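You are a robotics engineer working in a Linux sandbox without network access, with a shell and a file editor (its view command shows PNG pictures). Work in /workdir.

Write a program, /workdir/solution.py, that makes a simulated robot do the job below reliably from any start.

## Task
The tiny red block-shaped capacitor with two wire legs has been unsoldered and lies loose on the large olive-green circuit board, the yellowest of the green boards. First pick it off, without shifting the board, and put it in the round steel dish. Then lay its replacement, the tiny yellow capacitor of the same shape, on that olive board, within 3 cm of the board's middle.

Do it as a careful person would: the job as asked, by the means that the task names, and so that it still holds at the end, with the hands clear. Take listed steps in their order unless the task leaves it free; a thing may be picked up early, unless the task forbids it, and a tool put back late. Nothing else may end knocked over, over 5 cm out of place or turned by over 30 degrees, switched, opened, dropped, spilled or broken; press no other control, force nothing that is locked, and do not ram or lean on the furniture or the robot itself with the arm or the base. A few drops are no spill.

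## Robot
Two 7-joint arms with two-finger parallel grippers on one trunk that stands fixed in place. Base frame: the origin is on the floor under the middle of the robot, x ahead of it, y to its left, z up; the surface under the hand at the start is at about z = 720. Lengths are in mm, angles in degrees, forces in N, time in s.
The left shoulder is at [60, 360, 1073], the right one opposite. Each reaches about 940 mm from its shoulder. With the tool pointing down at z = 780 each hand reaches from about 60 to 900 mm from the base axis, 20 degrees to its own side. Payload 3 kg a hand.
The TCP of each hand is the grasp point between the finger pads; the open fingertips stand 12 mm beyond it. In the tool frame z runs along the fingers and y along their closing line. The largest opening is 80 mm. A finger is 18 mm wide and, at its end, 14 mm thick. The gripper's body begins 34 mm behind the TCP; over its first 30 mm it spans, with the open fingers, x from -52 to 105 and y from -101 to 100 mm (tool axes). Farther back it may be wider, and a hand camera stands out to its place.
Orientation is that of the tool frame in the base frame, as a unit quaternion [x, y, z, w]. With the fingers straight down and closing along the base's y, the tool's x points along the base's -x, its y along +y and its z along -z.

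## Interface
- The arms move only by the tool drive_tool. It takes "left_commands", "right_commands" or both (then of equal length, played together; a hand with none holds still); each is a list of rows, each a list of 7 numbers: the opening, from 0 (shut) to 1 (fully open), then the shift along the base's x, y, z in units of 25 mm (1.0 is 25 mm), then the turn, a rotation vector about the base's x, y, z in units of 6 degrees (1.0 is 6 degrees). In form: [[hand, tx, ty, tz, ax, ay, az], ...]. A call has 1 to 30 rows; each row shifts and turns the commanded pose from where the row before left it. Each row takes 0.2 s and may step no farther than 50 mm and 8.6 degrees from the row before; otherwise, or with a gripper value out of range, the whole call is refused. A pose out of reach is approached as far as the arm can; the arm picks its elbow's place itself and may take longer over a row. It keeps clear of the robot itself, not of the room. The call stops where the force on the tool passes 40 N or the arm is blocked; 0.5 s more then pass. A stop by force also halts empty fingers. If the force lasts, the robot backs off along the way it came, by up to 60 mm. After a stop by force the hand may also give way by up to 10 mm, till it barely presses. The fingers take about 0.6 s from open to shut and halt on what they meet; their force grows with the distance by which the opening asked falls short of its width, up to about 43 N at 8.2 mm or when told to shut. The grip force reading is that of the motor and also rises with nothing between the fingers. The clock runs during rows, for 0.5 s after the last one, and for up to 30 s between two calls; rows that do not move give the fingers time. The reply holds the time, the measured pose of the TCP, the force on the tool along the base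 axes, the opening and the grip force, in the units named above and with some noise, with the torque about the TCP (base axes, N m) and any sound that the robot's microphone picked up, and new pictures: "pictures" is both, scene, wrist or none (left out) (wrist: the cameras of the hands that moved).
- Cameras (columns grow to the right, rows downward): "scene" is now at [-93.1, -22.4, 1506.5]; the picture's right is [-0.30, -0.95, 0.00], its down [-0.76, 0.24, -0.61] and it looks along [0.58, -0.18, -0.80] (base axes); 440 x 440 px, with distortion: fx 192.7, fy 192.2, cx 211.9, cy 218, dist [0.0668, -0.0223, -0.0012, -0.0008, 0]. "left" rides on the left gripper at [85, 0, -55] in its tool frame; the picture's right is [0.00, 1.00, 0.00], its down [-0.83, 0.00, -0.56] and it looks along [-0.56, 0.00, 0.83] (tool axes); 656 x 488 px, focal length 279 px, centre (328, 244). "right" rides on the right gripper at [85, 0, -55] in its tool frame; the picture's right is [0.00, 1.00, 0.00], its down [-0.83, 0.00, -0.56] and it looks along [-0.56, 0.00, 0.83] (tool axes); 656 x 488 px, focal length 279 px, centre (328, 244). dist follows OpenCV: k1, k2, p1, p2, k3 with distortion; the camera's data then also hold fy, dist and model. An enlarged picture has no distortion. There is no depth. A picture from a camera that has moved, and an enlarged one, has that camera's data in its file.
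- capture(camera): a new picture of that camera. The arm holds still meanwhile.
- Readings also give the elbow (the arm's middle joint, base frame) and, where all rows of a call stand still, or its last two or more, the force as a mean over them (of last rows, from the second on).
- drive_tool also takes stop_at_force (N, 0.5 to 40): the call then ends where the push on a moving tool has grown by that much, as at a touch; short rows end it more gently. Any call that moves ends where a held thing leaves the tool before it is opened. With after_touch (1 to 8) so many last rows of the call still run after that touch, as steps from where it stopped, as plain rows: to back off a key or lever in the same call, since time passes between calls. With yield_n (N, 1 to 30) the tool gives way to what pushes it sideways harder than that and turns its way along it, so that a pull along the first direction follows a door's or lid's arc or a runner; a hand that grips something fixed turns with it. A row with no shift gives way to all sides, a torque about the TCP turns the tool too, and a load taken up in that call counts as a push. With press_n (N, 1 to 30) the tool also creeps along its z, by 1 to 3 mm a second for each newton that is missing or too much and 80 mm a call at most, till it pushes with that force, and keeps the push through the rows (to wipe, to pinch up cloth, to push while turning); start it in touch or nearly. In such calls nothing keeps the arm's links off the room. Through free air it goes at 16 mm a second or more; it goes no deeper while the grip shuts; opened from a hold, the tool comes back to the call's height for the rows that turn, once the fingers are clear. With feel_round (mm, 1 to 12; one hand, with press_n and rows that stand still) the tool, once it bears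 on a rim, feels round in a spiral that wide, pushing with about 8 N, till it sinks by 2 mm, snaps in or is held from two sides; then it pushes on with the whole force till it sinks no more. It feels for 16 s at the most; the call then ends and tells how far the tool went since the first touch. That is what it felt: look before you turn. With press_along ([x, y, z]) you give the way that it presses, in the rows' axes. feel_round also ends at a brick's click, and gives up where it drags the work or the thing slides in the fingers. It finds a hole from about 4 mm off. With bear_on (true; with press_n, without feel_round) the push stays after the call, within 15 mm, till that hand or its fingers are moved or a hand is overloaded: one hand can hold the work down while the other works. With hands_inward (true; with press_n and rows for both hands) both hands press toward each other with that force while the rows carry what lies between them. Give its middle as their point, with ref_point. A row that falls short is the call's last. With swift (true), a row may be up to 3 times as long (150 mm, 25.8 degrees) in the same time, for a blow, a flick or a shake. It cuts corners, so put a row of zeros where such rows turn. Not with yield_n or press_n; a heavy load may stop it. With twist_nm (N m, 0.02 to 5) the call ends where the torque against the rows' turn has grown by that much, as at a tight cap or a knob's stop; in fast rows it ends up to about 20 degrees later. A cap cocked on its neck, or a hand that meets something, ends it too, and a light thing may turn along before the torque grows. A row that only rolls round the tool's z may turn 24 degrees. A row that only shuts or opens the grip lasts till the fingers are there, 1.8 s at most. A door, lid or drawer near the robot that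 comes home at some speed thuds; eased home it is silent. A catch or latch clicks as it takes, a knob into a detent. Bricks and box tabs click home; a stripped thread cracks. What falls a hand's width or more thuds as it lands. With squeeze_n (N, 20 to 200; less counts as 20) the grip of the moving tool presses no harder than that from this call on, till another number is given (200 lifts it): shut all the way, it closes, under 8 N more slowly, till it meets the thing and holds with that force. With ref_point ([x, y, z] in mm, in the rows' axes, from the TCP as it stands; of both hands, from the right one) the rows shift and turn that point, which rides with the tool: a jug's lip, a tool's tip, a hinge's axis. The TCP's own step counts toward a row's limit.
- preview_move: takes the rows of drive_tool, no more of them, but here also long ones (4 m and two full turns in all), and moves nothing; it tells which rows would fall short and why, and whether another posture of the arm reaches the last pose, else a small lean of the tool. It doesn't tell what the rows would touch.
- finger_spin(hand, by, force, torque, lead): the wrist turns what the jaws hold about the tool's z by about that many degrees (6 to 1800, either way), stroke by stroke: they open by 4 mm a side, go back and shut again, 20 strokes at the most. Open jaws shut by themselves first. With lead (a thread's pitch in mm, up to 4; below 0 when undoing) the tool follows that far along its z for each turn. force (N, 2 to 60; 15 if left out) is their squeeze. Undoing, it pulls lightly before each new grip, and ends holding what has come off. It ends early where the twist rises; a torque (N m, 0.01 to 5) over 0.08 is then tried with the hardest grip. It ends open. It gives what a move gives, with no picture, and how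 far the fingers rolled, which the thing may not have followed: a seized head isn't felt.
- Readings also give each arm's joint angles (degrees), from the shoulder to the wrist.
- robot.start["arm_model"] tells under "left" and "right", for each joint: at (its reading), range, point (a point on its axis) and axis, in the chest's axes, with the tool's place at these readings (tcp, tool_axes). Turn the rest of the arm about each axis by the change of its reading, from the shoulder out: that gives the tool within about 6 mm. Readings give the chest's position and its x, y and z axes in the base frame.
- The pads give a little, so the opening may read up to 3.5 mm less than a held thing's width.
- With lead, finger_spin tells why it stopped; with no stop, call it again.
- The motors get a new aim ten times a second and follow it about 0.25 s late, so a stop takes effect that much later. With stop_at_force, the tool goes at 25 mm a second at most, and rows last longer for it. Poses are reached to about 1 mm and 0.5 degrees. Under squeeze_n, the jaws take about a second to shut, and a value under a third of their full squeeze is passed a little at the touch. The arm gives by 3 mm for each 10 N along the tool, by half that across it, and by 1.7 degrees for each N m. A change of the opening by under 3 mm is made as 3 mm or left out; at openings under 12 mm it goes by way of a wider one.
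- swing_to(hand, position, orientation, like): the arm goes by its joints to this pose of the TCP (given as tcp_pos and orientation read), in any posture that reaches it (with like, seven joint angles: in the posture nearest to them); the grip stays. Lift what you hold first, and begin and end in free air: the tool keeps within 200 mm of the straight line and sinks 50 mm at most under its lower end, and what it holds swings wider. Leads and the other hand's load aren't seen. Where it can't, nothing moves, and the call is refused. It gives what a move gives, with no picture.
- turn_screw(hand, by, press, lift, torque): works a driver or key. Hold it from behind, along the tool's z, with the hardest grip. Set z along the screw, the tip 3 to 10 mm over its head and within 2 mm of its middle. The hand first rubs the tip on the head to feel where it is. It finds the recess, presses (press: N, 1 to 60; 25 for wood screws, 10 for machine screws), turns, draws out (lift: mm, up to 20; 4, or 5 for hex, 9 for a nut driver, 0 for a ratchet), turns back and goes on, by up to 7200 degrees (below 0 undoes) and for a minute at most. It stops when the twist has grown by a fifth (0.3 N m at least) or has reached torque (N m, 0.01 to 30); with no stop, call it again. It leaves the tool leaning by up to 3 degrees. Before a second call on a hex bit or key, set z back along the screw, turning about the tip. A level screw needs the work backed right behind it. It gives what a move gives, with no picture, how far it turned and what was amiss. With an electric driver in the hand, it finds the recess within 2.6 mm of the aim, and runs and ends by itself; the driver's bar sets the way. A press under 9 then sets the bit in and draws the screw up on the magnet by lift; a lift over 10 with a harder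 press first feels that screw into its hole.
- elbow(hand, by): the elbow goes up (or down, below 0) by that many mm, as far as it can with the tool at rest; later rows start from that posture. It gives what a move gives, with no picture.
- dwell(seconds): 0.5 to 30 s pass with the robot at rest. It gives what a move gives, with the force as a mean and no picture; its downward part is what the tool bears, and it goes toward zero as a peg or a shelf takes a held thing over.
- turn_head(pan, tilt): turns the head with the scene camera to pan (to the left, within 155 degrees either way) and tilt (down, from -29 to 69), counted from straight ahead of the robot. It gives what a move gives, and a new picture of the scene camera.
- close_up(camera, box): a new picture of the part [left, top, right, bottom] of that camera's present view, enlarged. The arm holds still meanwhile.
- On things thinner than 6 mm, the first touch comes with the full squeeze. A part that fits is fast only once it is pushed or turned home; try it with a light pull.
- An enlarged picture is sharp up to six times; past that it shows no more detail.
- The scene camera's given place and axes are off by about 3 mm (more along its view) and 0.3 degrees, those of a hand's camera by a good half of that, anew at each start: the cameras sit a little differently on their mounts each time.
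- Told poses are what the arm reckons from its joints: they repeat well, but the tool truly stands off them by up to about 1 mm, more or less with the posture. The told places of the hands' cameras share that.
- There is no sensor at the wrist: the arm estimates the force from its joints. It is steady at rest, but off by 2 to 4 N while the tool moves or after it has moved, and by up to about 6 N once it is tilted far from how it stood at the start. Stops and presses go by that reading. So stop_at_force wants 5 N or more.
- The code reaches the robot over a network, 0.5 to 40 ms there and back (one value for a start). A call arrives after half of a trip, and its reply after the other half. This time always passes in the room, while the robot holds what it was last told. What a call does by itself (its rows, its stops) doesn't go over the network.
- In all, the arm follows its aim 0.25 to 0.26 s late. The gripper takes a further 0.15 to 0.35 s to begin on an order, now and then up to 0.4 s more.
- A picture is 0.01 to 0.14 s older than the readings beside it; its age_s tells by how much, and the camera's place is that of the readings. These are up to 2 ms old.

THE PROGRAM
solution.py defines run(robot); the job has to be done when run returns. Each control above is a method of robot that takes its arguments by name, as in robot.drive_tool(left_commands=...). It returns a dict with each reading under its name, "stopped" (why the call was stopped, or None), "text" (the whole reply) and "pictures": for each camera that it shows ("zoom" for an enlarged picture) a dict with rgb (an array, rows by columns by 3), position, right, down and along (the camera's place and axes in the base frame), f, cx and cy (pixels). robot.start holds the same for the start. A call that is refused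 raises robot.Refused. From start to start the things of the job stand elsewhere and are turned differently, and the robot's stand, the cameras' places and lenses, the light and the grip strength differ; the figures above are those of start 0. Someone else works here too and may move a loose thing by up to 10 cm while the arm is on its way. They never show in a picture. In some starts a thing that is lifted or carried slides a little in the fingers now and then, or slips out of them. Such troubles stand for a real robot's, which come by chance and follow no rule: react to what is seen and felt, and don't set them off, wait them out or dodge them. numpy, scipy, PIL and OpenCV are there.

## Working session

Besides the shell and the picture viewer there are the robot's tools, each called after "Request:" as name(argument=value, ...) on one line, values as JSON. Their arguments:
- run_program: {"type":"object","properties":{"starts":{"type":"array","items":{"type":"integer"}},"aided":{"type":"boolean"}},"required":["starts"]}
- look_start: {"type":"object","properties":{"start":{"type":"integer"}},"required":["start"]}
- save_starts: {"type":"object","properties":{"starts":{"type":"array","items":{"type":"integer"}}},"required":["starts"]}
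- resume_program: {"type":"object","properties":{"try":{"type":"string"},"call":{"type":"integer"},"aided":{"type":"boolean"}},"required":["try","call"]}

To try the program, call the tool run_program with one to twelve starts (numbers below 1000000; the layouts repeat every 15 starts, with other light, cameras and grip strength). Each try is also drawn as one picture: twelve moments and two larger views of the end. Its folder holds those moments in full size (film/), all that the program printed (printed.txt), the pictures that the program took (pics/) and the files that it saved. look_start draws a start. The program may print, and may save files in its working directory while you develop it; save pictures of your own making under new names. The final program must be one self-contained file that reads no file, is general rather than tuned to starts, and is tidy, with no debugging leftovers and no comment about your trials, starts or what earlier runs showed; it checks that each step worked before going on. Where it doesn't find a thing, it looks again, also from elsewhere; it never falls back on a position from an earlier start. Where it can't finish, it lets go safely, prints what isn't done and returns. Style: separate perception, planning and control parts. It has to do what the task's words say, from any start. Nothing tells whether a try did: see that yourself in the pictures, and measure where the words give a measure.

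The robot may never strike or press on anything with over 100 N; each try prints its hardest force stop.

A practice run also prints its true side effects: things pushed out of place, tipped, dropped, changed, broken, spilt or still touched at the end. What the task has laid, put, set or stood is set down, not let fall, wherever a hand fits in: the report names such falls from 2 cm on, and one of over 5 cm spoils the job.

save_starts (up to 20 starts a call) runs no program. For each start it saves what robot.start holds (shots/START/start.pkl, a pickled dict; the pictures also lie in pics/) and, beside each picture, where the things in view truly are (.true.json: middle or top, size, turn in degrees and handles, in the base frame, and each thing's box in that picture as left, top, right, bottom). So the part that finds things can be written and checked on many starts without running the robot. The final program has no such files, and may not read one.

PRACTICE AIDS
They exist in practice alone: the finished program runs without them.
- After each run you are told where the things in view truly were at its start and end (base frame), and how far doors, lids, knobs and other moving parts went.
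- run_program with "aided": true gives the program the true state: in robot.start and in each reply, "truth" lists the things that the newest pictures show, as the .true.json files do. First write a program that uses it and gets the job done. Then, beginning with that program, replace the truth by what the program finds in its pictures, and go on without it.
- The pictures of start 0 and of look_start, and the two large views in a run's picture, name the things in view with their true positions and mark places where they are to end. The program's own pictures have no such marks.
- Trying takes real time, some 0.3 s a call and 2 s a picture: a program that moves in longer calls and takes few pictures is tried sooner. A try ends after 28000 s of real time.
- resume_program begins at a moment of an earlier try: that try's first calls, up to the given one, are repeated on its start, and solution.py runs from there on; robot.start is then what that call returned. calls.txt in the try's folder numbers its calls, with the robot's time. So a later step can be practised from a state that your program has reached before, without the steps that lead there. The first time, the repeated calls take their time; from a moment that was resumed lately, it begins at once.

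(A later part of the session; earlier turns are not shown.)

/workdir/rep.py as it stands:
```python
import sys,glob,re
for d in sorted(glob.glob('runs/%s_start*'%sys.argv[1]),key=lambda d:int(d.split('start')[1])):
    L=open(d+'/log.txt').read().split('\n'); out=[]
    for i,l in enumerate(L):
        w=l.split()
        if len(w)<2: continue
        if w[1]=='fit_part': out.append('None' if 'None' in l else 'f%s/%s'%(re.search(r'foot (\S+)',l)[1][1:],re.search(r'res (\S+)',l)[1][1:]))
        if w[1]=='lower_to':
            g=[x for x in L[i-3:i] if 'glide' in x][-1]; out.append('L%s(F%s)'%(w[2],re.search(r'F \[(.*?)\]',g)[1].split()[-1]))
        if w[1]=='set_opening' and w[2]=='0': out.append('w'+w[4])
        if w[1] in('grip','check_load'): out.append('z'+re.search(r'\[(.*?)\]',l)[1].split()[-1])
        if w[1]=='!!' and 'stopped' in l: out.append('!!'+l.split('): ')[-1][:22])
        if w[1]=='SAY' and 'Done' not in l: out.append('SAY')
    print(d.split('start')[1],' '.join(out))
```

Request:
run_program(starts=[23,24,25,26,27,28,29,30,31,32,33,34])

```text
start 23: the program ran to its end; ended at 109 s after 98 calls; force stops 0; side effects: none; picture: runs/009_start23/film.png
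truly, at the start (base frame, mm): red film capacitor middle [713.0, -5.0, 759.0], turned -90.0 degrees; steel parts dish middle [370.0, -108.0, 741.0], turned -12.0 degrees; new yellow film capacitor middle [372.0, 188.0, 724.0], turned -105.0 degrees; olive power supply board middle [753.0, -9.0, 738.0], turned -101.0 degrees; cut-off white plug middle [556.0, -255.0, 727.0], turned -118.0 degrees; black iron plug middle [634.0, -386.0, 743.0], turned -90.0 degrees; black remote control middle [528.0, -375.0, 729.0], turned -8.0 degrees; long screwdriver middle [801.0, 74.0, 730.0], turned -35.0 degrees; red strip switch middle [627.0, -428.0, 751.0], turned to -12.0 degrees (shut -12.0, open 12.0); small clear cup middle [688.0, -257.0, 730.0], turned -48.0 degrees; slate capacitor middle [654.0, -97.0, 744.0], turned 132.0 degrees; red handle housing middle [518.0, -3.0, 730.0], turned -89.0 degrees; amplifier board middle [761.0, -374.0, 767.0], turned -99.0 degrees; cream wire offcut middle [558.0, -15.0, 733.0]; long brown button board middle [724.0, -311.0, 726.0], turned -87.0 degrees; fat black capacitor middle [723.0, -123.0, 747.0], turned 87.0 degrees
truly, at the end (base frame, mm): red film capacitor middle [355.0, -120.0, 738.0], turned -140.0 degrees; steel parts dish middle [370.0, -108.0, 741.0], turned -12.0 degrees; new yellow film capacitor middle [757.0, -8.0, 759.0], turned -153.0 degrees; olive power supply board middle [753.0, -9.0, 738.0], turned -101.0 degrees; small flux brush middle [506.0, -731.0, 724.0], turned -88.0 degrees; flux tin lid middle [560.0, -730.0, 739.0], turned -90.0 degrees; black remote control middle [528.0, -375.0, 729.0], turned -8.0 degrees; red strip switch middle [627.0, -428.0, 751.0], turned to -12.0 degrees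 (shut -12.0, open 12.0); tin of flux paste middle [560.0, -730.0, 730.0], turned -90.0 degrees; black iron plug middle [634.0, -386.0, 743.0], turned -90.0 degrees; block battery middle [600.0, -840.0, 744.0], turned -80.0 degrees; soldering iron rest middle [730.0, -650.0, 753.0], turned -90.0 degrees; cut-off white plug middle [556.0, -255.0, 727.0], turned -118.0 degrees
truly, parts that move: red strip switch turns from -12 (shut) to 12 (open) degrees: -12 at the start, -12 to -12 on the way, -12 at the end
Done: the red capacitor lies in the dish, the yellow one on the board's middle.

start 24: the program ran to its end; ended at 139 s after 103 calls; force stops 0; side effects: none; picture: runs/009_start24/film.png
truly, at the start (base frame, mm): red film capacitor middle [813.0, -5.0, 759.0], turned -90.0 degrees; steel parts dish middle [409.0, -305.0, 741.0], turned -103.0 degrees; new yellow film capacitor middle [466.0, 10.0, 724.0], turned -174.0 degrees; olive power supply board middle [853.0, -9.0, 738.0], turned -101.0 degrees; blackened glass fuse middle [417.0, -317.0, 737.0], turned -73.0 degrees; black remote control middle [628.0, -375.0, 729.0], turned -8.0 degrees; cut-off white plug middle [656.0, -255.0, 727.0], turned -118.0 degrees; long screwdriver middle [901.0, 74.0, 730.0], turned -35.0 degrees; black iron plug middle [734.0, -386.0, 743.0], turned -90.0 degrees; small grey capacitor middle [825.0, 35.0, 759.0], turned -121.0 degrees; red strip switch middle [727.0, -428.0, 751.0], turned to -12.0 degrees (shut -12.0, open 12.0); red handle housing middle [618.0, -3.0, 730.0], turned -89.0 degrees; cream wire offcut middle [658.0, -15.0, 733.0]; cut jack lead middle [687.0, -2.0, 722.0], turned -90.0 degrees; tiny blue sensor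 board middle [685.0, -26.0, 724.0], turned -40.0 degrees; small clear cup middle [788.0, -257.0, 730.0], turned -48.0 degrees
truly, at the end (base frame, mm): red film capacitor middle [391.0, -310.0, 738.0], turned 89.0 degrees; steel parts dish middle [409.0, -305.0, 741.0], turned -103.0 degrees; new yellow film capacitor middle [850.0, -10.0, 759.0], turned -10.0 degrees; olive power supply board middle [853.0, -9.0, 738.0], turned -101.0 degrees; blackened glass fuse middle [417.0, -317.0, 737.0], turned -73.0 degrees; small flux brush middle [606.0, -731.0, 724.0], turned -88.0 degrees; black remote control middle [628.0, -375.0, 729.0], turned -8.0 degrees; flux tin lid middle [660.0, -730.0, 739.0], turned -90.0 degrees; tin of flux paste middle [660.0, -730.0, 730.0], turned -90.0 degrees; red strip switch middle [727.0, -428.0, 751.0], turned to -12.0 degrees (shut -12.0, open 12.0); black iron plug middle [734.0, -386.0, 743.0], turned -90.0 degrees
truly, parts that move: red strip switch turns from -12 (shut) to 12 (open) degrees: -12 at the start, -12 to -12 on the way, -12 at the end
Done: the red capacitor lies in the dish, the yellow one on the board's middle.

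start 25: the program ran to its end; ended at 114 s after 97 calls; force stops 0; side effects: none; picture: runs/009_start25/film.png
truly, at the start (base frame, mm): red film capacitor middle [713.0, -5.0, 759.0], turned -90.0 degrees; steel parts dish middle [380.0, -224.0, 741.0], turned -103.0 degrees; olive power supply board middle [753.0, -9.0, 738.0], turned -101.0 degrees; black iron plug middle [634.0, -386.0, 743.0], turned -90.0 degrees; red strip switch middle [627.0, -428.0, 751.0], turned to -12.0 degrees (shut -12.0, open 12.0); black remote control middle [528.0, -375.0, 729.0], turned -8.0 degrees; cut-off white plug middle [556.0, -255.0, 727.0], turned -118.0 degrees; amplifier board middle [761.0, -374.0, 767.0], turned -99.0 degrees; small clear cup middle [688.0, -257.0, 730.0], turned -48.0 degrees; long brown button board middle [724.0, -311.0, 726.0], turned -87.0 degrees; red speaker wire middle [724.0, -303.0, 723.0]; black cable offcut middle [749.0, -265.0, 728.0]; bent shield plate middle [759.0, -281.0, 731.0], turned -90.0 degrees; grey media player middle [773.0, -455.0, 740.0], turned -105.0 degrees; long screwdriver middle [801.0, 74.0, 730.0], turned -35.0 degrees; slate capacitor middle [654.0, -97.0, 744.0], turned 132.0 degrees
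truly, at the end (base frame, mm): red film capacitor middle [366.0, -210.0, 738.0], turned 127.0 degrees; steel parts dish middle [380.0, -224.0, 741.0], turned -103.0 degrees; new yellow film capacitor middle [757.0, -9.0, 759.0], turned -153.0 degrees; olive power supply board middle [753.0, -9.0, 738.0], turned -101.0 degrees; small flux brush middle [506.0, -731.0, 724.0], turned -88.0 degrees; flux tin lid middle [560.0, -730.0, 739.0], turned -90.0 degrees; black remote control middle [528.0, -375.0, 729.0], turned -8.0 degrees; red strip switch middle [627.0, -428.0, 751.0], turned to -12.0 degrees (shut -12.0, open 12.0); tin of flux paste middle [560.0, -730.0, 730.0], turned -90.0 degrees; black iron plug middle [634.0, -386.0, 743.0], turned -90.0 degrees; blackened glass fuse middle [388.0, -236.0, 737.0], turned -73.0 degrees; block battery middle [600.0, -840.0, 744.0], turned -80.0 degrees; soldering iron rest middle [730.0, -650.0, 753.0], turned -90.0 degrees; cut-off white plug middle [556.0, -255.0, 727.0], turned -118.0 degrees
truly, parts that move: red strip switch turns from -12 (shut) to 12 (open) degrees: -12 at the start, -12 to -12 on the way, -12 at the end
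Done: the red capacitor lies in the dish, the yellow one on the board's middle.

start 26: the program ran to its end; ended at 113 s after 98 calls; force stops 0; side effects: none; picture: runs/009_start26/film.png
truly, at the start (base frame, mm): red film capacitor middle [713.0, -5.0, 759.0], turned -90.0 degrees; steel parts dish middle [303.0, -205.0, 741.0], turned -39.0 degrees; new yellow film capacitor middle [232.0, -5.0, 724.0], turned -32.0 degrees; olive power supply board middle [753.0, -9.0, 738.0], turned -101.0 degrees; black iron plug middle [634.0, -386.0, 743.0], turned -90.0 degrees; cut-off white plug middle [556.0, -255.0, 727.0], turned -118.0 degrees; small clear cup middle [688.0, -257.0, 730.0], turned -48.0 degrees; red strip switch middle [627.0, -428.0, 751.0], turned to -12.0 degrees (shut -12.0, open 12.0); amplifier board middle [761.0, -374.0, 767.0], turned -99.0 degrees; black remote control middle [528.0, -375.0, 729.0], turned -8.0 degrees; red speaker wire middle [724.0, -303.0, 723.0]; long brown button board middle [724.0, -311.0, 726.0], turned -87.0 degrees; black cable offcut middle [749.0, -265.0, 728.0]; bent shield plate middle [759.0, -281.0, 731.0], turned -90.0 degrees; slate capacitor middle [654.0, -97.0, 744.0], turned 132.0 degrees; fat black capacitor middle [723.0, -123.0, 747.0], turned 87.0 degrees
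truly, at the end (base frame, mm): red film capacitor middle [286.0, -185.0, 738.0], turned -51.0 degrees; steel parts dish middle [303.0, -205.0, 741.0], turned -39.0 degrees; new yellow film capacitor middle [749.0, -6.0, 759.0], turned -28.0 degrees; olive power supply board middle [753.0, -9.0, 738.0], turned -101.0 degrees; small flux brush middle [506.0, -731.0, 724.0], turned -88.0 degrees; flux tin lid middle [560.0, -730.0, 739.0], turned -90.0 degrees; black remote control middle [528.0, -375.0, 729.0], turned -8.0 degrees; red strip switch middle [627.0, -428.0, 751.0], turned to -12.0 degrees (shut -12.0, open 12.0); tin of flux paste middle [560.0, -730.0, 730.0], turned -90.0 degrees; black iron plug middle [634.0, -386.0, 743.0], turned -90.0 degrees; block battery middle [600.0, -840.0, 744.0], turned -80.0 degrees; soldering iron rest middle [730.0, -650.0, 753.0], turned -90.0 degrees; cut-off white plug middle [556.0, -255.0, 727.0], turned -118.0 degrees
truly, parts that move: red strip switch turns from -12 (shut) to 12 (open) degrees: -12 at the start, -12 to -12 on the way, -12 at the end
Done: the red capacitor lies in the dish, the yellow one on the board's middle.

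start 27: the program ran to its end; ended at 129 s after 100 calls; force stops 0; side effects: none; picture: runs/009_start27/film.png
truly, at the start (base frame, mm): red film capacitor middle [813.0, 95.0, 759.0], turned -90.0 degrees; steel parts dish middle [432.0, -197.0, 741.0], turned -76.0 degrees; new yellow film capacitor middle [623.0, 246.0, 724.0], turned -148.0 degrees; olive power supply board middle [853.0, 91.0, 738.0], turned -101.0 degrees; black remote control middle [628.0, -275.0, 729.0], turned -8.0 degrees; blackened glass fuse middle [444.0, -204.0, 737.0], turned -46.0 degrees; long screwdriver middle [901.0, 174.0, 730.0], turned -35.0 degrees; cut-off white plug middle [656.0, -155.0, 727.0], turned -118.0 degrees; black iron plug middle [734.0, -286.0, 743.0], turned -90.0 degrees; jack lead's cut tail middle [675.0, 118.0, 721.0]; red strip switch middle [727.0, -328.0, 751.0], turned to -12.0 degrees (shut -12.0, open 12.0); red handle housing middle [618.0, 97.0, 730.0], turned -89.0 degrees; cream wire offcut middle [658.0, 85.0, 733.0]; cut jack lead middle [687.0, 98.0, 722.0], turned -90.0 degrees; small grey capacitor middle [825.0, 135.0, 759.0], turned -121.0 degrees; tiny blue sensor board middle [685.0, 74.0, 724.0], turned -40.0 degrees
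truly, at the end (base frame, mm): red film capacitor middle [417.0, -196.0, 738.0], turned -166.0 degrees; steel parts dish middle [432.0, -197.0, 741.0], turned -76.0 degrees; new yellow film capacitor middle [848.0, 90.0, 759.0], turned -6.0 degrees; olive power supply board middle [853.0, 91.0, 738.0], turned -101.0 degrees; small flux brush middle [606.0, -631.0, 724.0], turned -88.0 degrees; flux tin lid middle [660.0, -630.0, 739.0], turned -90.0 degrees; tin of flux paste middle [660.0, -630.0, 730.0], turned -90.0 degrees; blue solder sucker middle [625.0, -784.0, 730.0], turned -90.0 degrees; block battery middle [700.0, -740.0, 744.0], turned -80.0 degrees
truly, parts that move: red strip switch turns from -12 (shut) to 12 (open) degrees: -12 at the start, -12 to -12 on the way, -12 at the end; solder sucker release button slides from 0 (shut) to 3 (open) mm: -0 at the start, -0 to -0 on the way, -0 at the end
Done: the red capacitor lies in the dish, the yellow one on the board's middle.

start 28: the program ran to its end; ended at 160 s after 122 calls; force stops 0; side effects: none; picture: runs/009_start28/film.png
truly, at the start (base frame, mm): red film capacitor middle [763.0, 45.0, 759.0], turned -90.0 degrees; steel parts dish middle [358.0, -65.0, 741.0], turned 122.0 degrees; olive power supply board middle [803.0, 41.0, 738.0], turned -101.0 degrees; cut-off white plug middle [606.0, -205.0, 727.0], turned -118.0 degrees; slate capacitor middle [704.0, -47.0, 744.0], turned 132.0 degrees; cream wire offcut middle [608.0, 35.0, 733.0]; red handle housing middle [568.0, 47.0, 730.0], turned -89.0 degrees; tiny blue sensor board middle [635.0, 24.0, 724.0], turned -40.0 degrees; long screwdriver middle [851.0, 124.0, 730.0], turned -35.0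 degrees; black remote control middle [578.0, -325.0, 729.0], turned -8.0 degrees; cut jack lead middle [637.0, 48.0, 722.0], turned -90.0 degrees; small clear cup middle [738.0, -207.0, 730.0], turned -48.0 degrees; fat black capacitor middle [773.0, -73.0, 747.0], turned 87.0 degrees; black iron plug middle [684.0, -336.0, 743.0], turned -90.0 degrees; small black capacitor middle [810.0, -19.0, 759.0], turned 134.0 degrees; red strip switch middle [677.0, -378.0, 751.0], turned to -12.0 degrees (shut -12.0, open 12.0)
truly, at the end (base frame, mm): red film capacitor middle [375.0, -48.0, 738.0], turned -131.0 degrees; steel parts dish middle [358.0, -65.0, 741.0], turned 122.0 degrees; new yellow film capacitor middle [808.0, 43.0, 759.0], turned -177.0 degrees; olive power supply board middle [802.0, 41.0, 738.0], turned -102.0 degrees; small flux brush middle [556.0, -681.0, 724.0], turned -88.0 degrees; flux tin lid middle [610.0, -680.0, 739.0], turned -90.0 degrees; tin of flux paste middle [610.0, -680.0, 730.0], turned -90.0 degrees; black remote control middle [578.0, -325.0, 729.0], turned -8.0 degrees; red strip switch middle [677.0, -378.0, 751.0], turned to -12.0 degrees (shut -12.0, open 12.0); block battery middle [650.0, -790.0, 744.0], turned -80.0 degrees; blue solder sucker middle [575.0, -834.0, 730.0], turned -90.0 degrees; black iron plug middle [684.0, -336.0, 743.0], turned -90.0 degrees
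truly, parts that move: red strip switch turns from -12 (shut) to 12 (open) degrees: -12 at the start, -12 to -12 on the way, -12 at the end
The yellow capacitor: it slipped out of the fingers; trying again.
Done: the red capacitor lies in the dish, the yellow one on the board's middle.

start 29: the program ran to its end; ended at 117 s after 98 calls; force stops 0; side effects: none; picture: runs/009_start29/film.png
truly, at the start (base frame, mm): red film capacitor middle [713.0, 45.0, 759.0], turned -90.0 degrees; steel parts dish middle [302.0, -37.0, 741.0], turned -17.0 degrees; olive power supply board middle [753.0, 41.0, 738.0], turned -101.0 degrees; small clear cup middle [688.0, -207.0, 730.0], turned -48.0 degrees; amplifier board middle [761.0, -324.0, 767.0], turned -99.0 degrees; black iron plug middle [634.0, -336.0, 743.0], turned -90.0 degrees; red speaker wire middle [724.0, -253.0, 723.0]; black cable offcut middle [749.0, -215.0, 728.0]; long brown button board middle [724.0, -261.0, 726.0], turned -87.0 degrees; bent shield plate middle [759.0, -231.0, 731.0], turned -90.0 degrees; cut-off white plug middle [556.0, -205.0, 727.0], turned -118.0 degrees; red strip switch middle [627.0, -378.0, 751.0], turned to -12.0 degrees (shut -12.0, open 12.0); fat black capacitor middle [723.0, -73.0, 747.0], turned 87.0 degrees; teal disc capacitor middle [754.0, -81.0, 743.0], turned -53.0 degrees; big navy capacitor middle [791.0, -103.0, 746.0], turned -28.0 degrees; slate capacitor middle [654.0, -47.0, 744.0], turned 132.0 degrees
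truly, at the end (base frame, mm): steel parts dish middle [302.0, -37.0, 741.0], turned -17.0 degrees; new yellow film capacitor middle [755.0, 39.0, 759.0], turned 155.0 degrees; olive power supply board middle [753.0, 41.0, 738.0], turned -101.0 degrees; small flux brush middle [506.0, -681.0, 724.0], turned -88.0 degrees; flux tin lid middle [560.0, -680.0, 739.0], turned -90.0 degrees; tin of flux paste middle [560.0, -680.0, 730.0], turned -90.0 degrees; red strip switch middle [627.0, -378.0, 751.0], turned to -12.0 degrees (shut -12.0, open 12.0); black remote control middle [528.0, -325.0, 729.0], turned -8.0 degrees; block battery middle [600.0, -790.0, 744.0], turned -80.0 degrees; black iron plug middle [634.0, -336.0, 743.0], turned -90.0 degrees; blue solder sucker middle [525.0, -834.0, 730.0], turned -90.0 degrees; soldering iron rest middle [730.0, -600.0, 753.0], turned -90.0 degrees; reel of solder wire middle [686.0, -738.0, 737.0], turned -90.0 degrees; solder sucker release button middle [525.0, -892.0, 743.0], slid to -0.0 (shut 0.0, open 3.0)
truly, parts that move: red strip switch turns from -12 (shut) to 12 (open) degrees: -12 at the start, -12 to -12 on the way, -12 at the end; solder sucker release button slides from 0 (shut) to 3 (open) mm: -0 at the start, -0 to -0 on the way, -0 at the end
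Done: the red capacitor lies in the dish, the yellow one on the board's middle.

start 30: the program ran to its end; ended at 126 s after 98 calls; force stops 0; side effects: none; picture: runs/009_start30/film.png
truly, at the start (base frame, mm): red film capacitor middle [763.0, 45.0, 759.0], turned -90.0 degrees; steel parts dish middle [336.0, -308.0, 741.0], turned -85.0 degrees; new yellow film capacitor middle [286.0, 79.0, 724.0], turned -165.0 degrees; olive power supply board middle [803.0, 41.0, 738.0], turned -101.0 degrees; black iron plug middle [684.0, -336.0, 743.0], turned -90.0 degrees; cut-off white plug middle [606.0, -205.0, 727.0], turned -118.0 degrees; red strip switch middle [677.0, -378.0, 751.0], turned to -12.0 degrees (shut -12.0, open 12.0); black remote control middle [578.0, -325.0, 729.0], turned -8.0 degrees; small clear cup middle [738.0, -207.0, 730.0], turned -48.0 degrees; amplifier board middle [811.0, -324.0, 767.0], turned -99.0 degrees; red speaker wire middle [774.0, -253.0, 723.0]; long brown button board middle [774.0, -261.0, 726.0], turned -87.0 degrees; small grey capacitor middle [775.0, 85.0, 759.0], turned -121.0 degrees; black cable offcut middle [799.0, -215.0, 728.0]; cream wire offcut middle [608.0, 35.0, 733.0]; long screwdriver middle [851.0, 124.0, 730.0], turned -35.0 degrees
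truly, at the end (base frame, mm): red film capacitor middle [342.0, -279.0, 738.0], turned -96.0 degrees; steel parts dish middle [336.0, -308.0, 741.0], turned -85.0 degrees; new yellow film capacitor middle [796.0, 38.0, 759.0], turned 21.0 degrees; olive power supply board middle [803.0, 41.0, 738.0], turned -101.0 degrees; small flux brush middle [556.0, -681.0, 724.0], turned -88.0 degrees; flux tin lid middle [610.0, -680.0, 739.0], turned -90.0 degrees; tin of flux paste middle [610.0, -680.0, 730.0], turned -90.0 degrees; blackened glass fuse middle [347.0, -317.0, 737.0], turned -55.0 degrees; black remote control middle [578.0, -325.0, 729.0], turned -8.0 degrees; red strip switch middle [677.0, -378.0, 751.0], turned to -12.0 degrees (shut -12.0, open 12.0); block battery middle [650.0, -790.0, 744.0], turned -80.0 degrees; blue solder sucker middle [575.0, -834.0, 730.0], turned -90.0 degrees; black iron plug middle [684.0, -336.0, 743.0], turned -90.0 degrees
truly, parts that move: red strip switch turns from -12 (shut) to 12 (open) degrees: -12 at the start, -12 to -12 on the way, -12 at the end
Done: the red capacitor lies in the dish, the yellow one on the board's middle.

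start 31: the program ran to its end; ended at 126 s after 99 calls; force stops 0; side effects: none; picture: runs/009_start31/film.png
truly, at the start (base frame, mm): red film capacitor middle [763.0, -5.0, 759.0], turned -90.0 degrees; steel parts dish middle [388.0, -332.0, 741.0], turned -39.0 degrees; olive power supply board middle [803.0, -9.0, 738.0], turned -101.0 degrees; cut-off white plug middle [606.0, -255.0, 727.0], turned -118.0 degrees; blackened glass fuse middle [402.0, -331.0, 737.0], turned -9.0 degrees; black remote control middle [578.0, -375.0, 729.0], turned -8.0 degrees; black iron plug middle [684.0, -386.0, 743.0], turned -90.0 degrees; slate capacitor middle [704.0, -97.0, 744.0], turned 132.0 degrees; small clear cup middle [738.0, -257.0, 730.0], turned -48.0 degrees; cream wire offcut middle [608.0, -15.0, 733.0]; red handle housing middle [568.0, -3.0, 730.0], turned -89.0 degrees; red strip switch middle [677.0, -428.0, 751.0], turned to -12.0 degrees (shut -12.0, open 12.0); tiny blue sensor board middle [635.0, -26.0, 724.0], turned -40.0 degrees; cut jack lead middle [637.0, -2.0, 722.0], turned -90.0 degrees; long screwdriver middle [851.0, 74.0, 730.0], turned -35.0 degrees; fat black capacitor middle [773.0, -123.0, 747.0], turned 87.0 degrees
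truly, at the end (base frame, mm): red film capacitor middle [382.0, -348.0, 738.0], turned -108.0 degrees; steel parts dish middle [388.0, -332.0, 741.0], turned -39.0 degrees; new yellow film capacitor middle [796.0, -10.0, 759.0], turned -3.0 degrees; olive power supply board middle [803.0, -9.0, 738.0], turned -101.0 degrees; blackened glass fuse middle [402.0, -331.0, 737.0], turned -9.0 degrees; small flux brush middle [556.0, -731.0, 724.0], turned -88.0 degrees; flux tin lid middle [610.0, -730.0, 739.0], turned -90.0 degrees; black remote control middle [578.0, -375.0, 729.0], turned -8.0 degrees; tin of flux paste middle [610.0, -730.0, 730.0], turned -90.0 degrees; red strip switch middle [677.0, -428.0, 751.0], turned to -12.0 degrees (shut -12.0, open 12.0); black iron plug middle [684.0, -386.0, 743.0], turned -90.0 degrees
truly, parts that move: red strip switch turns from -12 (shut) to 12 (open) degrees: -12 at the start, -12 to -12 on the way, -12 at the end
The yellow capacitor: it slipped out of the fingers; trying again.
Done: the red capacitor lies in the dish, the yellow one on the board's middle.

start 32: the program ran to its end; ended at 117 s after 98 calls; force stops 0; side effects: none; picture: runs/009_start32/film.png
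truly, at the start (base frame, mm): red film capacitor middle [713.0, 45.0, 759.0], turned -90.0 degrees; steel parts dish middle [336.0, 1.0, 741.0], turned 147.0 degrees; olive power supply board middle [753.0, 41.0, 738.0], turned -101.0 degrees; cut-off white plug middle [556.0, -205.0, 727.0], turned -118.0 degrees; slate capacitor middle [654.0, -47.0, 744.0], turned 132.0 degrees; small clear cup middle [688.0, -207.0, 730.0], turned -48.0 degrees; black remote control middle [528.0, -325.0, 729.0], turned -8.0 degrees; black iron plug middle [634.0, -336.0, 743.0], turned -90.0 degrees; fat black capacitor middle [723.0, -73.0, 747.0], turned 87.0 degrees; long screwdriver middle [801.0, 124.0, 730.0], turned -35.0 degrees; red strip switch middle [627.0, -378.0, 751.0], turned to -12.0 degrees (shut -12.0, open 12.0); cream wire offcut middle [558.0, 35.0, 733.0]; tiny blue sensor board middle [585.0, 24.0, 724.0], turned -40.0 degrees; red speaker wire middle [724.0, -253.0, 723.0]; red handle housing middle [518.0, 47.0, 730.0], turned -89.0 degrees; long brown button board middle [724.0, -261.0, 726.0], turned -87.0 degrees
truly, at the end (base frame, mm): steel parts dish middle [336.0, 1.0, 741.0], turned 147.0 degrees; new yellow film capacitor middle [750.0, 43.0, 759.0], turned -39.0 degrees; olive power supply board middle [753.0, 41.0, 738.0], turned -101.0 degrees; small flux brush middle [506.0, -681.0, 724.0], turned -88.0 degrees; flux tin lid middle [560.0, -680.0, 739.0], turned -90.0 degrees; tin of flux paste middle [560.0, -680.0, 730.0], turned -90.0 degrees; red strip switch middle [627.0, -378.0, 751.0], turned to -12.0 degrees (shut -12.0, open 12.0); black remote control middle [528.0, -325.0, 729.0], turned -8.0 degrees; block battery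 middle [600.0, -790.0, 744.0], turned -80.0 degrees; black iron plug middle [634.0, -336.0, 743.0], turned -90.0 degrees; blue solder sucker middle [525.0, -834.0, 730.0], turned -90.0 degrees; soldering iron rest middle [730.0, -600.0, 753.0], turned -90.0 degrees; reel of solder wire middle [686.0, -738.0, 737.0], turned -90.0 degrees; solder sucker release button middle [525.0, -892.0, 743.0], slid to -0.0 (shut 0.0, open 3.0)
truly, parts that move: red strip switch turns from -12 (shut) to 12 (open) degrees: -12 at the start, -12 to -12 on the way, -12 at the end; solder sucker release button slides from 0 (shut) to 3 (open) mm: -0 at the start, -0 to -0 on the way, -0 at the end
Done: the red capacitor lies in the dish, the yellow one on the board's middle.

start 33: the program ran to its end; ended at 127 s after 100 calls; force stops 0; side effects: none; picture: runs/009_start33/film.png
truly, at the start (base frame, mm): red film capacitor middle [763.0, -5.0, 759.0], turned -90.0 degrees; steel parts dish middle [421.0, -152.0, 741.0], turned -103.0 degrees; new yellow film capacitor middle [306.0, 184.0, 724.0], turned 76.0 degrees; olive power supply board middle [803.0, -9.0, 738.0], turned -101.0 degrees; cut-off white plug middle [606.0, -255.0, 727.0], turned -118.0 degrees; slate capacitor middle [704.0, -97.0, 744.0], turned 132.0 degrees; small clear cup middle [738.0, -257.0, 730.0], turned -48.0 degrees; cream wire offcut middle [608.0, -15.0, 733.0]; fat black capacitor middle [773.0, -123.0, 747.0], turned 87.0 degrees; tiny blue sensor board middle [635.0, -26.0, 724.0], turned -40.0 degrees; red handle housing middle [568.0, -3.0, 730.0], turned -89.0 degrees; black remote control middle [578.0, -375.0, 729.0], turned -8.0 degrees; black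 iron plug middle [684.0, -386.0, 743.0], turned -90.0 degrees; cut jack lead middle [637.0, -2.0, 722.0], turned -90.0 degrees; long screwdriver middle [851.0, 74.0, 730.0], turned -35.0 degrees; small black capacitor middle [810.0, -69.0, 759.0], turned 134.0 degrees
truly, at the end (base frame, mm): red film capacitor middle [404.0, -152.0, 738.0], turned -179.0 degrees; steel parts dish middle [421.0, -152.0, 741.0], turned -103.0 degrees; new yellow film capacitor middle [809.0, -7.0, 759.0], turned -154.0 degrees; olive power supply board middle [803.0, -9.0, 738.0], turned -101.0 degrees; small flux brush middle [556.0, -731.0, 724.0], turned -88.0 degrees; flux tin lid middle [610.0, -730.0, 739.0], turned -90.0 degrees; black remote control middle [578.0, -375.0, 729.0], turned -8.0 degrees; tin of flux paste middle [610.0, -730.0, 730.0], turned -90.0 degrees; red strip switch middle [677.0, -428.0, 751.0], turned to -12.0 degrees (shut -12.0, open 12.0); black iron plug middle [684.0, -386.0, 743.0], turned -90.0 degrees
truly, parts that move: red strip switch turns from -12 (shut) to 12 (open) degrees: -12 at the start, -12 to -12 on the way, -12 at the end
Done: the red capacitor lies in the dish, the yellow one on the board's middle.

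start 34: the program ran to its end; ended at 113 s after 98 calls; force stops 0; side effects: none; picture: runs/009_start34/film.png
truly, at the start (base frame, mm): red film capacitor middle [713.0, 45.0, 759.0], turned -90.0 degrees; steel parts dish middle [349.0, -349.0, 741.0], turned 118.0 degrees; new yellow film capacitor middle [549.0, 221.0, 724.0], turned 94.0 degrees; olive power supply board middle [753.0, 41.0, 738.0], turned -101.0 degrees; cut-off white plug middle [556.0, -205.0, 727.0], turned -118.0 degrees; black remote control middle [528.0, -325.0, 729.0], turned -8.0 degrees; black iron plug middle [634.0, -336.0, 743.0], turned -90.0 degrees; red strip switch middle [627.0, -378.0, 751.0], turned to -12.0 degrees (shut -12.0, open 12.0); small clear cup middle [688.0, -207.0, 730.0], turned -48.0 degrees; amplifier board middle [761.0, -324.0, 767.0], turned -99.0 degrees; long brown button board middle [724.0, -261.0, 726.0], turned -87.0 degrees; slate capacitor middle [654.0, -47.0, 744.0], turned 132.0 degrees; long screwdriver middle [801.0, 124.0, 730.0], turned -35.0 degrees; black cable offcut middle [749.0, -215.0, 728.0]; bent shield plate middle [759.0, -231.0, 731.0], turned -90.0 degrees; fat black capacitor middle [723.0, -73.0, 747.0], turned 87.0 degrees
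truly, at the end (base frame, mm): red film capacitor middle [360.0, -322.0, 738.0], turned -111.0 degrees; steel parts dish middle [349.0, -349.0, 741.0], turned 118.0 degrees; new yellow film capacitor middle [757.0, 41.0, 759.0], turned 155.0 degrees; olive power supply board middle [753.0, 41.0, 738.0], turned -101.0 degrees; small flux brush middle [506.0, -681.0, 724.0], turned -88.0 degrees; flux tin lid middle [560.0, -680.0, 739.0], turned -90.0 degrees; tin of flux paste middle [560.0, -680.0, 730.0], turned -90.0 degrees; blackened glass fuse middle [335.0, -345.0, 737.0], turned 148.0 degrees; red strip switch middle [627.0, -378.0, 751.0], turned to -12.0 degrees (shut -12.0, open 12.0); black remote control middle [528.0, -325.0, 729.0], turned -8.0 degrees; block battery middle [600.0, -790.0, 744.0], turned -80.0 degrees; black iron plug middle [634.0, -336.0, 743.0], turned -90.0 degrees; blue solder sucker middle [525.0, -834.0, 730.0], turned -90.0 degrees; soldering iron rest middle [730.0, -600.0, 753.0], turned -90.0 degrees; reel of solder wire middle [686.0, -738.0, 737.0], turned -90.0 degrees; solder sucker release button middle [525.0, -892.0, 743.0], slid to -0.0 (shut 0.0, open 3.0)
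truly, parts that move: red strip switch turns from -12 (shut) to 12 (open) degrees: -12 at the start, -12 to -12 on the way, -12 at the end; solder sucker release button slides from 0 (shut) to 3 (open) mm: -0 at the start, -0 to -0 on the way, -0 at the end
Done: the red capacitor lies in the dish, the yellow one on the board's middle.
```

```bash
cd /workdir && python rep.py 009; awk '/fit_part yellow/{f=1} f' runs/009_start28/log.txt | cut -c1-170 | sed 's/ j \[.*//' | head -70; grep -h "fit_part red" runs/009_start29/log.txt runs/009_start32/log.txt | cut -c1-100
```

```text
23 f55.4/.06 f55.5/.07 L1.1(F1.2) w19.6 z8.4 z8.4 L0.4(F1.6) f34.5/.09 f20.2/.08 f21.0/.04 L1.0(F2.1) w19.6 z8.5 z9.1 L0.3(F1.9) f55.5/.12
24 f54.2/.05 f56.2/.20 L0.3(F3.1) w13.7 z11.2 z11.2 L1.4(F0.3) f35.1/.07 f21.4/.12 f20.4/.04 L0.6(F1.0) w19.4 z9.8 z10.8 L1.7(F2.6) f56.5/.10
25 f56.5/.09 f55.3/.04 L1.5(F1.5) w19.1 z10.9 z11.1 L0.7(F0.9) f34.6/.05 f20.7/.02 f19.7/.04 L0.2(F0.1) w19.5 z9.6 z9.6 L0.6(F-0.4) f55.4/.09
26 f55.0/.06 f55.2/.08 L1.3(F-1.2) w19.7 z8.1 z8.2 L0.8(F0.2) f33.7/.05 f20.2/.08 f20.1/.05 L0.9(F0.8) w19.7 z9. z9. L0.4(F-0.3) f55.8/.06
27 f55.2/.07 f55.1/.05 L1.0(F0.5) w20.7 z8.9 z8.9 L0.6(F-0.8) f35.1/.05 f20.8/.04 f21.6/.03 L1.3(F-0.9) w19.6 z8.5 z8.5 L0.9(F0.2) f55.9/.05
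28 f55.8/.07 f55.2/.16 L0.9(F1.3) w19.7 z7.9 z13.9 L0.8(F1.4) f35.0/.04 f19.7/.13 f20.9/.03 L1.1(F0.5) w19.2 z10.1 !!the held thing left th SAY f20.3/.11 f20.9/.05 L1.7(F0.3) w19.2 z10.8 z15.1 L0.4(F0.1) f55.3/.06
29 f54.0/.06 f54.1/.08 L1.4(F0.1) w19.4 z10.5 z10.6 L1.1(F0.1) f33.7/.04 f19.2/.06 f19.0/.03 L0.8(F1.6) w19.7 z8.5 z9.1 L0.8(F-0.4) f54.8/.07
30 f55.5/.09 f55.4/.09 L0.2(F2.0) w19.5 z9.4 z9.8 L0.4(F1.0) f34.2/.06 f20.0/.12 f20.5/.04 L1.2(F2.2) w19.5 z8.3 z8.9 L0.8(F1.7) f56.1/.10
31 f55.6/.07 f54.6/.07 L0.6(F2.9) w19.8 z9.1 z9.1 L0.8(F1.6) f32.5/.05 f19.1/.04 f19.9/.04 L0.7(F2.6) w19.8 z9.7 z15.3 !!the held thing left th SAY f53.6/.12
32 f55.2/.06 f55.6/.05 L1.1(F2.4) w19.2 z10. z10. L1.0(F2.4) f33.6/.05 f20.3/.03 f20.6/.03 L1.3(F2.3) w19.2 z11.1 z11.9 L0.2(F0.5) f55.4/.07
33 f55.1/.08 f55.7/.15 L1.1(F2.2) w19.5 z8.3 z8.4 L0.8(F0.3) f33.5/.08 f19.6/.08 f19.2/.06 L1.4(F1.7) w19.2 z10.7 z14.3 L0.9(F1.2) f53.1/.09
34 f55.1/.06 f55.5/.07 L1.5(F-0.2) w19.4 z10.9 z10.9 L1.7(F0.3) f34.3/.10 f21.1/.05 f20.6/.05 L1.4(F0.8) w19.4 z10.6 z15.1 L1.1(F1.4) f54.8/.06
83.9 fit_part yellow [279.4 182.7 723.7] yaw 162 tilt 0 foot 719.7 (20.0, 14.0, 8.0) margin 0.76 res 0.13 [#37 0.4s]
83.9 find_board None [#37 0.0s]
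83.9 holds False [#37 0.1s]
83.9 plan_grip left 30 [279.3 182.5 735.3] -108 18 [#37 0.1s]
83.9 plan_grip right 0 [279.4 182.7 733.2] 72 0 [#37 0.1s]
88.1 glide left [ 420.  560. 1020.] 0 0 via [] err [0.3 0.4 1.1] w 27.4 F [-0.9, 0.8, -0.3]
93.6 glide right [236.5 196.3 830. ] 72 0 via [] err [-0.6  0.2  1. ] w 32.2 F [-0.9, -1.6, -0.6]
94.7 glide right [236.5 196.3 793.2] 72 0 via [] err [ 0.3 -0.1 -0.3] w 32.2 F [-0.5, -1.7, 1.1]
95.9 glide right [279.4 182.7 778.2] 72 0 via [] err [ 0.4 -0.1  0.3] w 32.2 F [0.1, -1.4, 1.4]
95.9 fit_part yellow [278.8 181.8 725. ] yaw -18 tilt 1 foot 720.9 (20.0, 14.0, 8.0) margin 0.71 res 0.03 [#41 0.4s]
97.3 glide right [278.8 181.8 778.5] 72 0 via [] err [-0.4  0.8 -0.5] w 32.2 F [0.7, -0.3, 0.0]
102.6 glide right [278.8 181.8 733.7] 72 0 via [] err [-0.8  0.3  0.6] w 32.2 F [1.1, 0.4, 0.5]
102.6 lower_to 1.1 [#41 0.0s]
104.1 set_opening 0 -> 19.2 [#41 0.0s]
104.1 grip [-0.  -0.8 10.1] [#41 0.0s]
105.6 glide right [278.  182.  784.9] 72 -0 via [] err [ 0.2 -0.3 -0.1] w 19.2 F [1.0, 1.7, 0.4]
105.6 plan_route  [#41 0.1s]
108.0   !! ['stopped in row 8 (right hand): the held thing left the tool; the commanded pose is now the measured one']
109.3 set_opening 16 -> 16.1 [#41 0.0s]
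109.3 SAY The yellow capacitor: it slipped out of the fingers; trying again.
111.0 glide right [451.3 181.9 830. ] 105 6 via [] err [ 0.1 -0.2  0.4] w 16.1 F [-0.5, -0.9, -0.4]
116.3 glide right [ 420. -560. 1020.] 0 0 via [] err [ 0.5 -0.2 -0.4] w 16.1 F [-0.1, -0.6, -0.3]
119.6 glide left [434.7 145.5 890. ] -24 0 via [] err [-0.3 -0.1 -1. ] w 27.4 F [0.2, 0.5, 0.8]
119.6 find_spots [[427.0, 183.0]] [#42 0.0s]
120.8 glide left [410.1 146.8 890. ] -26 0 via [] err [0.4 0.1 0.7] w 27.4 F [0.4, 0.3, 0.9]
120.8 find_spots [[426.0, 183.0]] [#43 0.0s]
122.2 glide left [444.8 218.9 890. ] -26 0 via [] err [-0.1  0.8  0.1] w 27.4 F [-0.4, -1.2, 0.6]
122.2 fit_part yellow [433.1 183.4 724.4] yaw 156 tilt 0 foot 720.3 (20.0, 14.0, 8.0) margin 0.73 res 0.11 [#46 0.3s]
122.2 find_board None [#46 0.0s]
122.2 holds False [#46 0.1s]
122.2 plan_grip left 3 [433.1 183.4 733.8] -114 0 [#46 0.1s]
122.2 plan_grip right 1 [433.1 183.4 733.8] 66 0 [#46 0.1s]
126.5 glide left [474.3 165.4 830. ] -114 0 via [] err [-0.  -1.5 -0.1] w 32.4 F [-1.4, 0.2, 0.5]
127.6 glide left [474.3 165.4 793.8] -114 0 via [] err [-0.2  0.3  0.6] w 32.4 F [-1.8, 0.7, 0.3]
128.8 glide left [433.1 183.4 778.8] -114 0 via [] err [ 0.4 -0.2 -0.3] w 32.4 F [-0.6, 0.0, 1.0]
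128.8 fit_part yellow [433.9 184.3 725. ] yaw 156 tilt 1 foot 720.9 (20.0, 14.0, 8.0) margin 0.64 res 0.05 [#50 0.3s]
130.0 glide left [433.9 184.3 778.5] -114 0 via [] err [-0.4  0.2  0. ] w 32.4 F [-0.6, 0.6, 0.8]
135.3 glide left [433.9 184.3 733.9] -114 0 via [] err [-0.4  0.8  1.4] w 32.4 F [-0.3, 0.9, 0.3]
135.3 lower_to 1.7 [#50 0.0s]
136.8 set_opening 0 -> 19.2 [#50 0.0s]
136.8 grip [-0.6  0.6 10.8] [#50 0.0s]
138.4 glide left [433.5 185.1 785.5] -114 0 via [] err [ 0.4 -0.4 -1.1] w 19.2 F [0.5, 0.2, 0.1]
138.4 plan_route  [#50 0.1s]
142.8 glide left [801.8  43.1 785.5] -173 9 via [[571.0, 175.0], [679.0, 90.0]] err [-0.8  0.4  0.9] w 19.2 F [-0.8, 0.4, 0.2]
142.8 find_board [803.8  42.5 754.2] [#51 0.2s]
143.9 check_load [-1.3  0.6 15.1] [#52 0.1s]
143.9 plan_release left 46 [802.6  43.  776.5] -173 9 [#52 0.1s]
144.9 glide left [801.   42.8 786.7] -173 9 via [] err [-0.   0.2  0. ] w 19.2 F [-0.6, 0.0, 0.1]
146.8 glide left [802.6  43.  776.5] -173 9 via [] err [ 0.1 -0.4 -0. ] w 19.2 F [-0.5, 0.5, 0.1]
146.8 lower_to 0.4 [#52 0.0s]
148.1 set_opening 27 -> 27.4 [#52 0.0s]
149.8 glide left [802.7  42.6 830. ] -173 9 via [] err [-0.2  0.3 -0.1] w 27.4 F [0.0, 1.1, 0.2]
151.1 glide left [790.3  84.8 908.1] -188 7 via [] err [ 0.  -0.3  1. ] w 27.4 F [-0.9, -0.1, 0.4]
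151.1 find_spots [[805.0, 43.0], [800.0, 155.0]] [#53 0.0s]
152.2 glide left [792.2  84.8 908.1] -188 7 via [] err [ 0.4  0.4 -0.7] w 27.4 F [-0.7, -0.3, 0.6]
152.2 find_spots [[805.0, 44.0], [804.0, 152.0]] [#54 0.0s]
153.8 glide left [781.    5.6 908.1] -188 7 via [] err [-0.5 -0.1 -0.3] w 27.4 F [-0.7, 0.3, -0.3]
153.8 fit_part yellow [804.6  43.4 759.6] yaw 93 tilt 2 foot 755.3 (20.0, 14.0, 8.0) margin 0.50 res 0.06 [#57 0.2s]
153.8 find_board [802.1  41.9 754.2] [#57 0.2s]
153.8 holds True [#57 0.2s]
153.8 SAY Done: the red capacitor lies in the dish, the yellow one on the board's middle.
160.4 glide left [ 420.  560. 1020.] 0 0 via [] err [-1.2 -0.6  1.4] w 27.4 F [-1.0, 1.3, 1.0]
29.8 fit_part red [713.2  41.2 758.3] yaw 0 tilt 3 foot 754.0 (20.0, 14.0, 8.0) margin 0.40 res 0.06
35.5 fit_part red [713.   40.6 758.3] yaw 179 tilt 1 foot 754.1 (20.0, 14.0, 8.0) margin 0.34 res 0.
67.0 fit_part red [280.8 -45.2 737.8] yaw 108 tilt 1 foot 733.7 (20.0, 14.0, 8.0) margin 0.41 res 0.
29.8 fit_part red [712.2  41.  759.2] yaw 180 tilt 0 foot 755.2 (20.0, 14.0, 8.0) margin 0.31 res 0.
35.8 fit_part red [712.4  41.5 759.7] yaw 179 tilt 1 foot 755.6 (20.0, 14.0, 8.0) margin 0.31 res 0.
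68.4 fit_part red [351.7  15.  737.8] yaw 128 tilt 1 foot 733.6 (20.0, 14.0, 8.0) margin 0.33 res 0.
```

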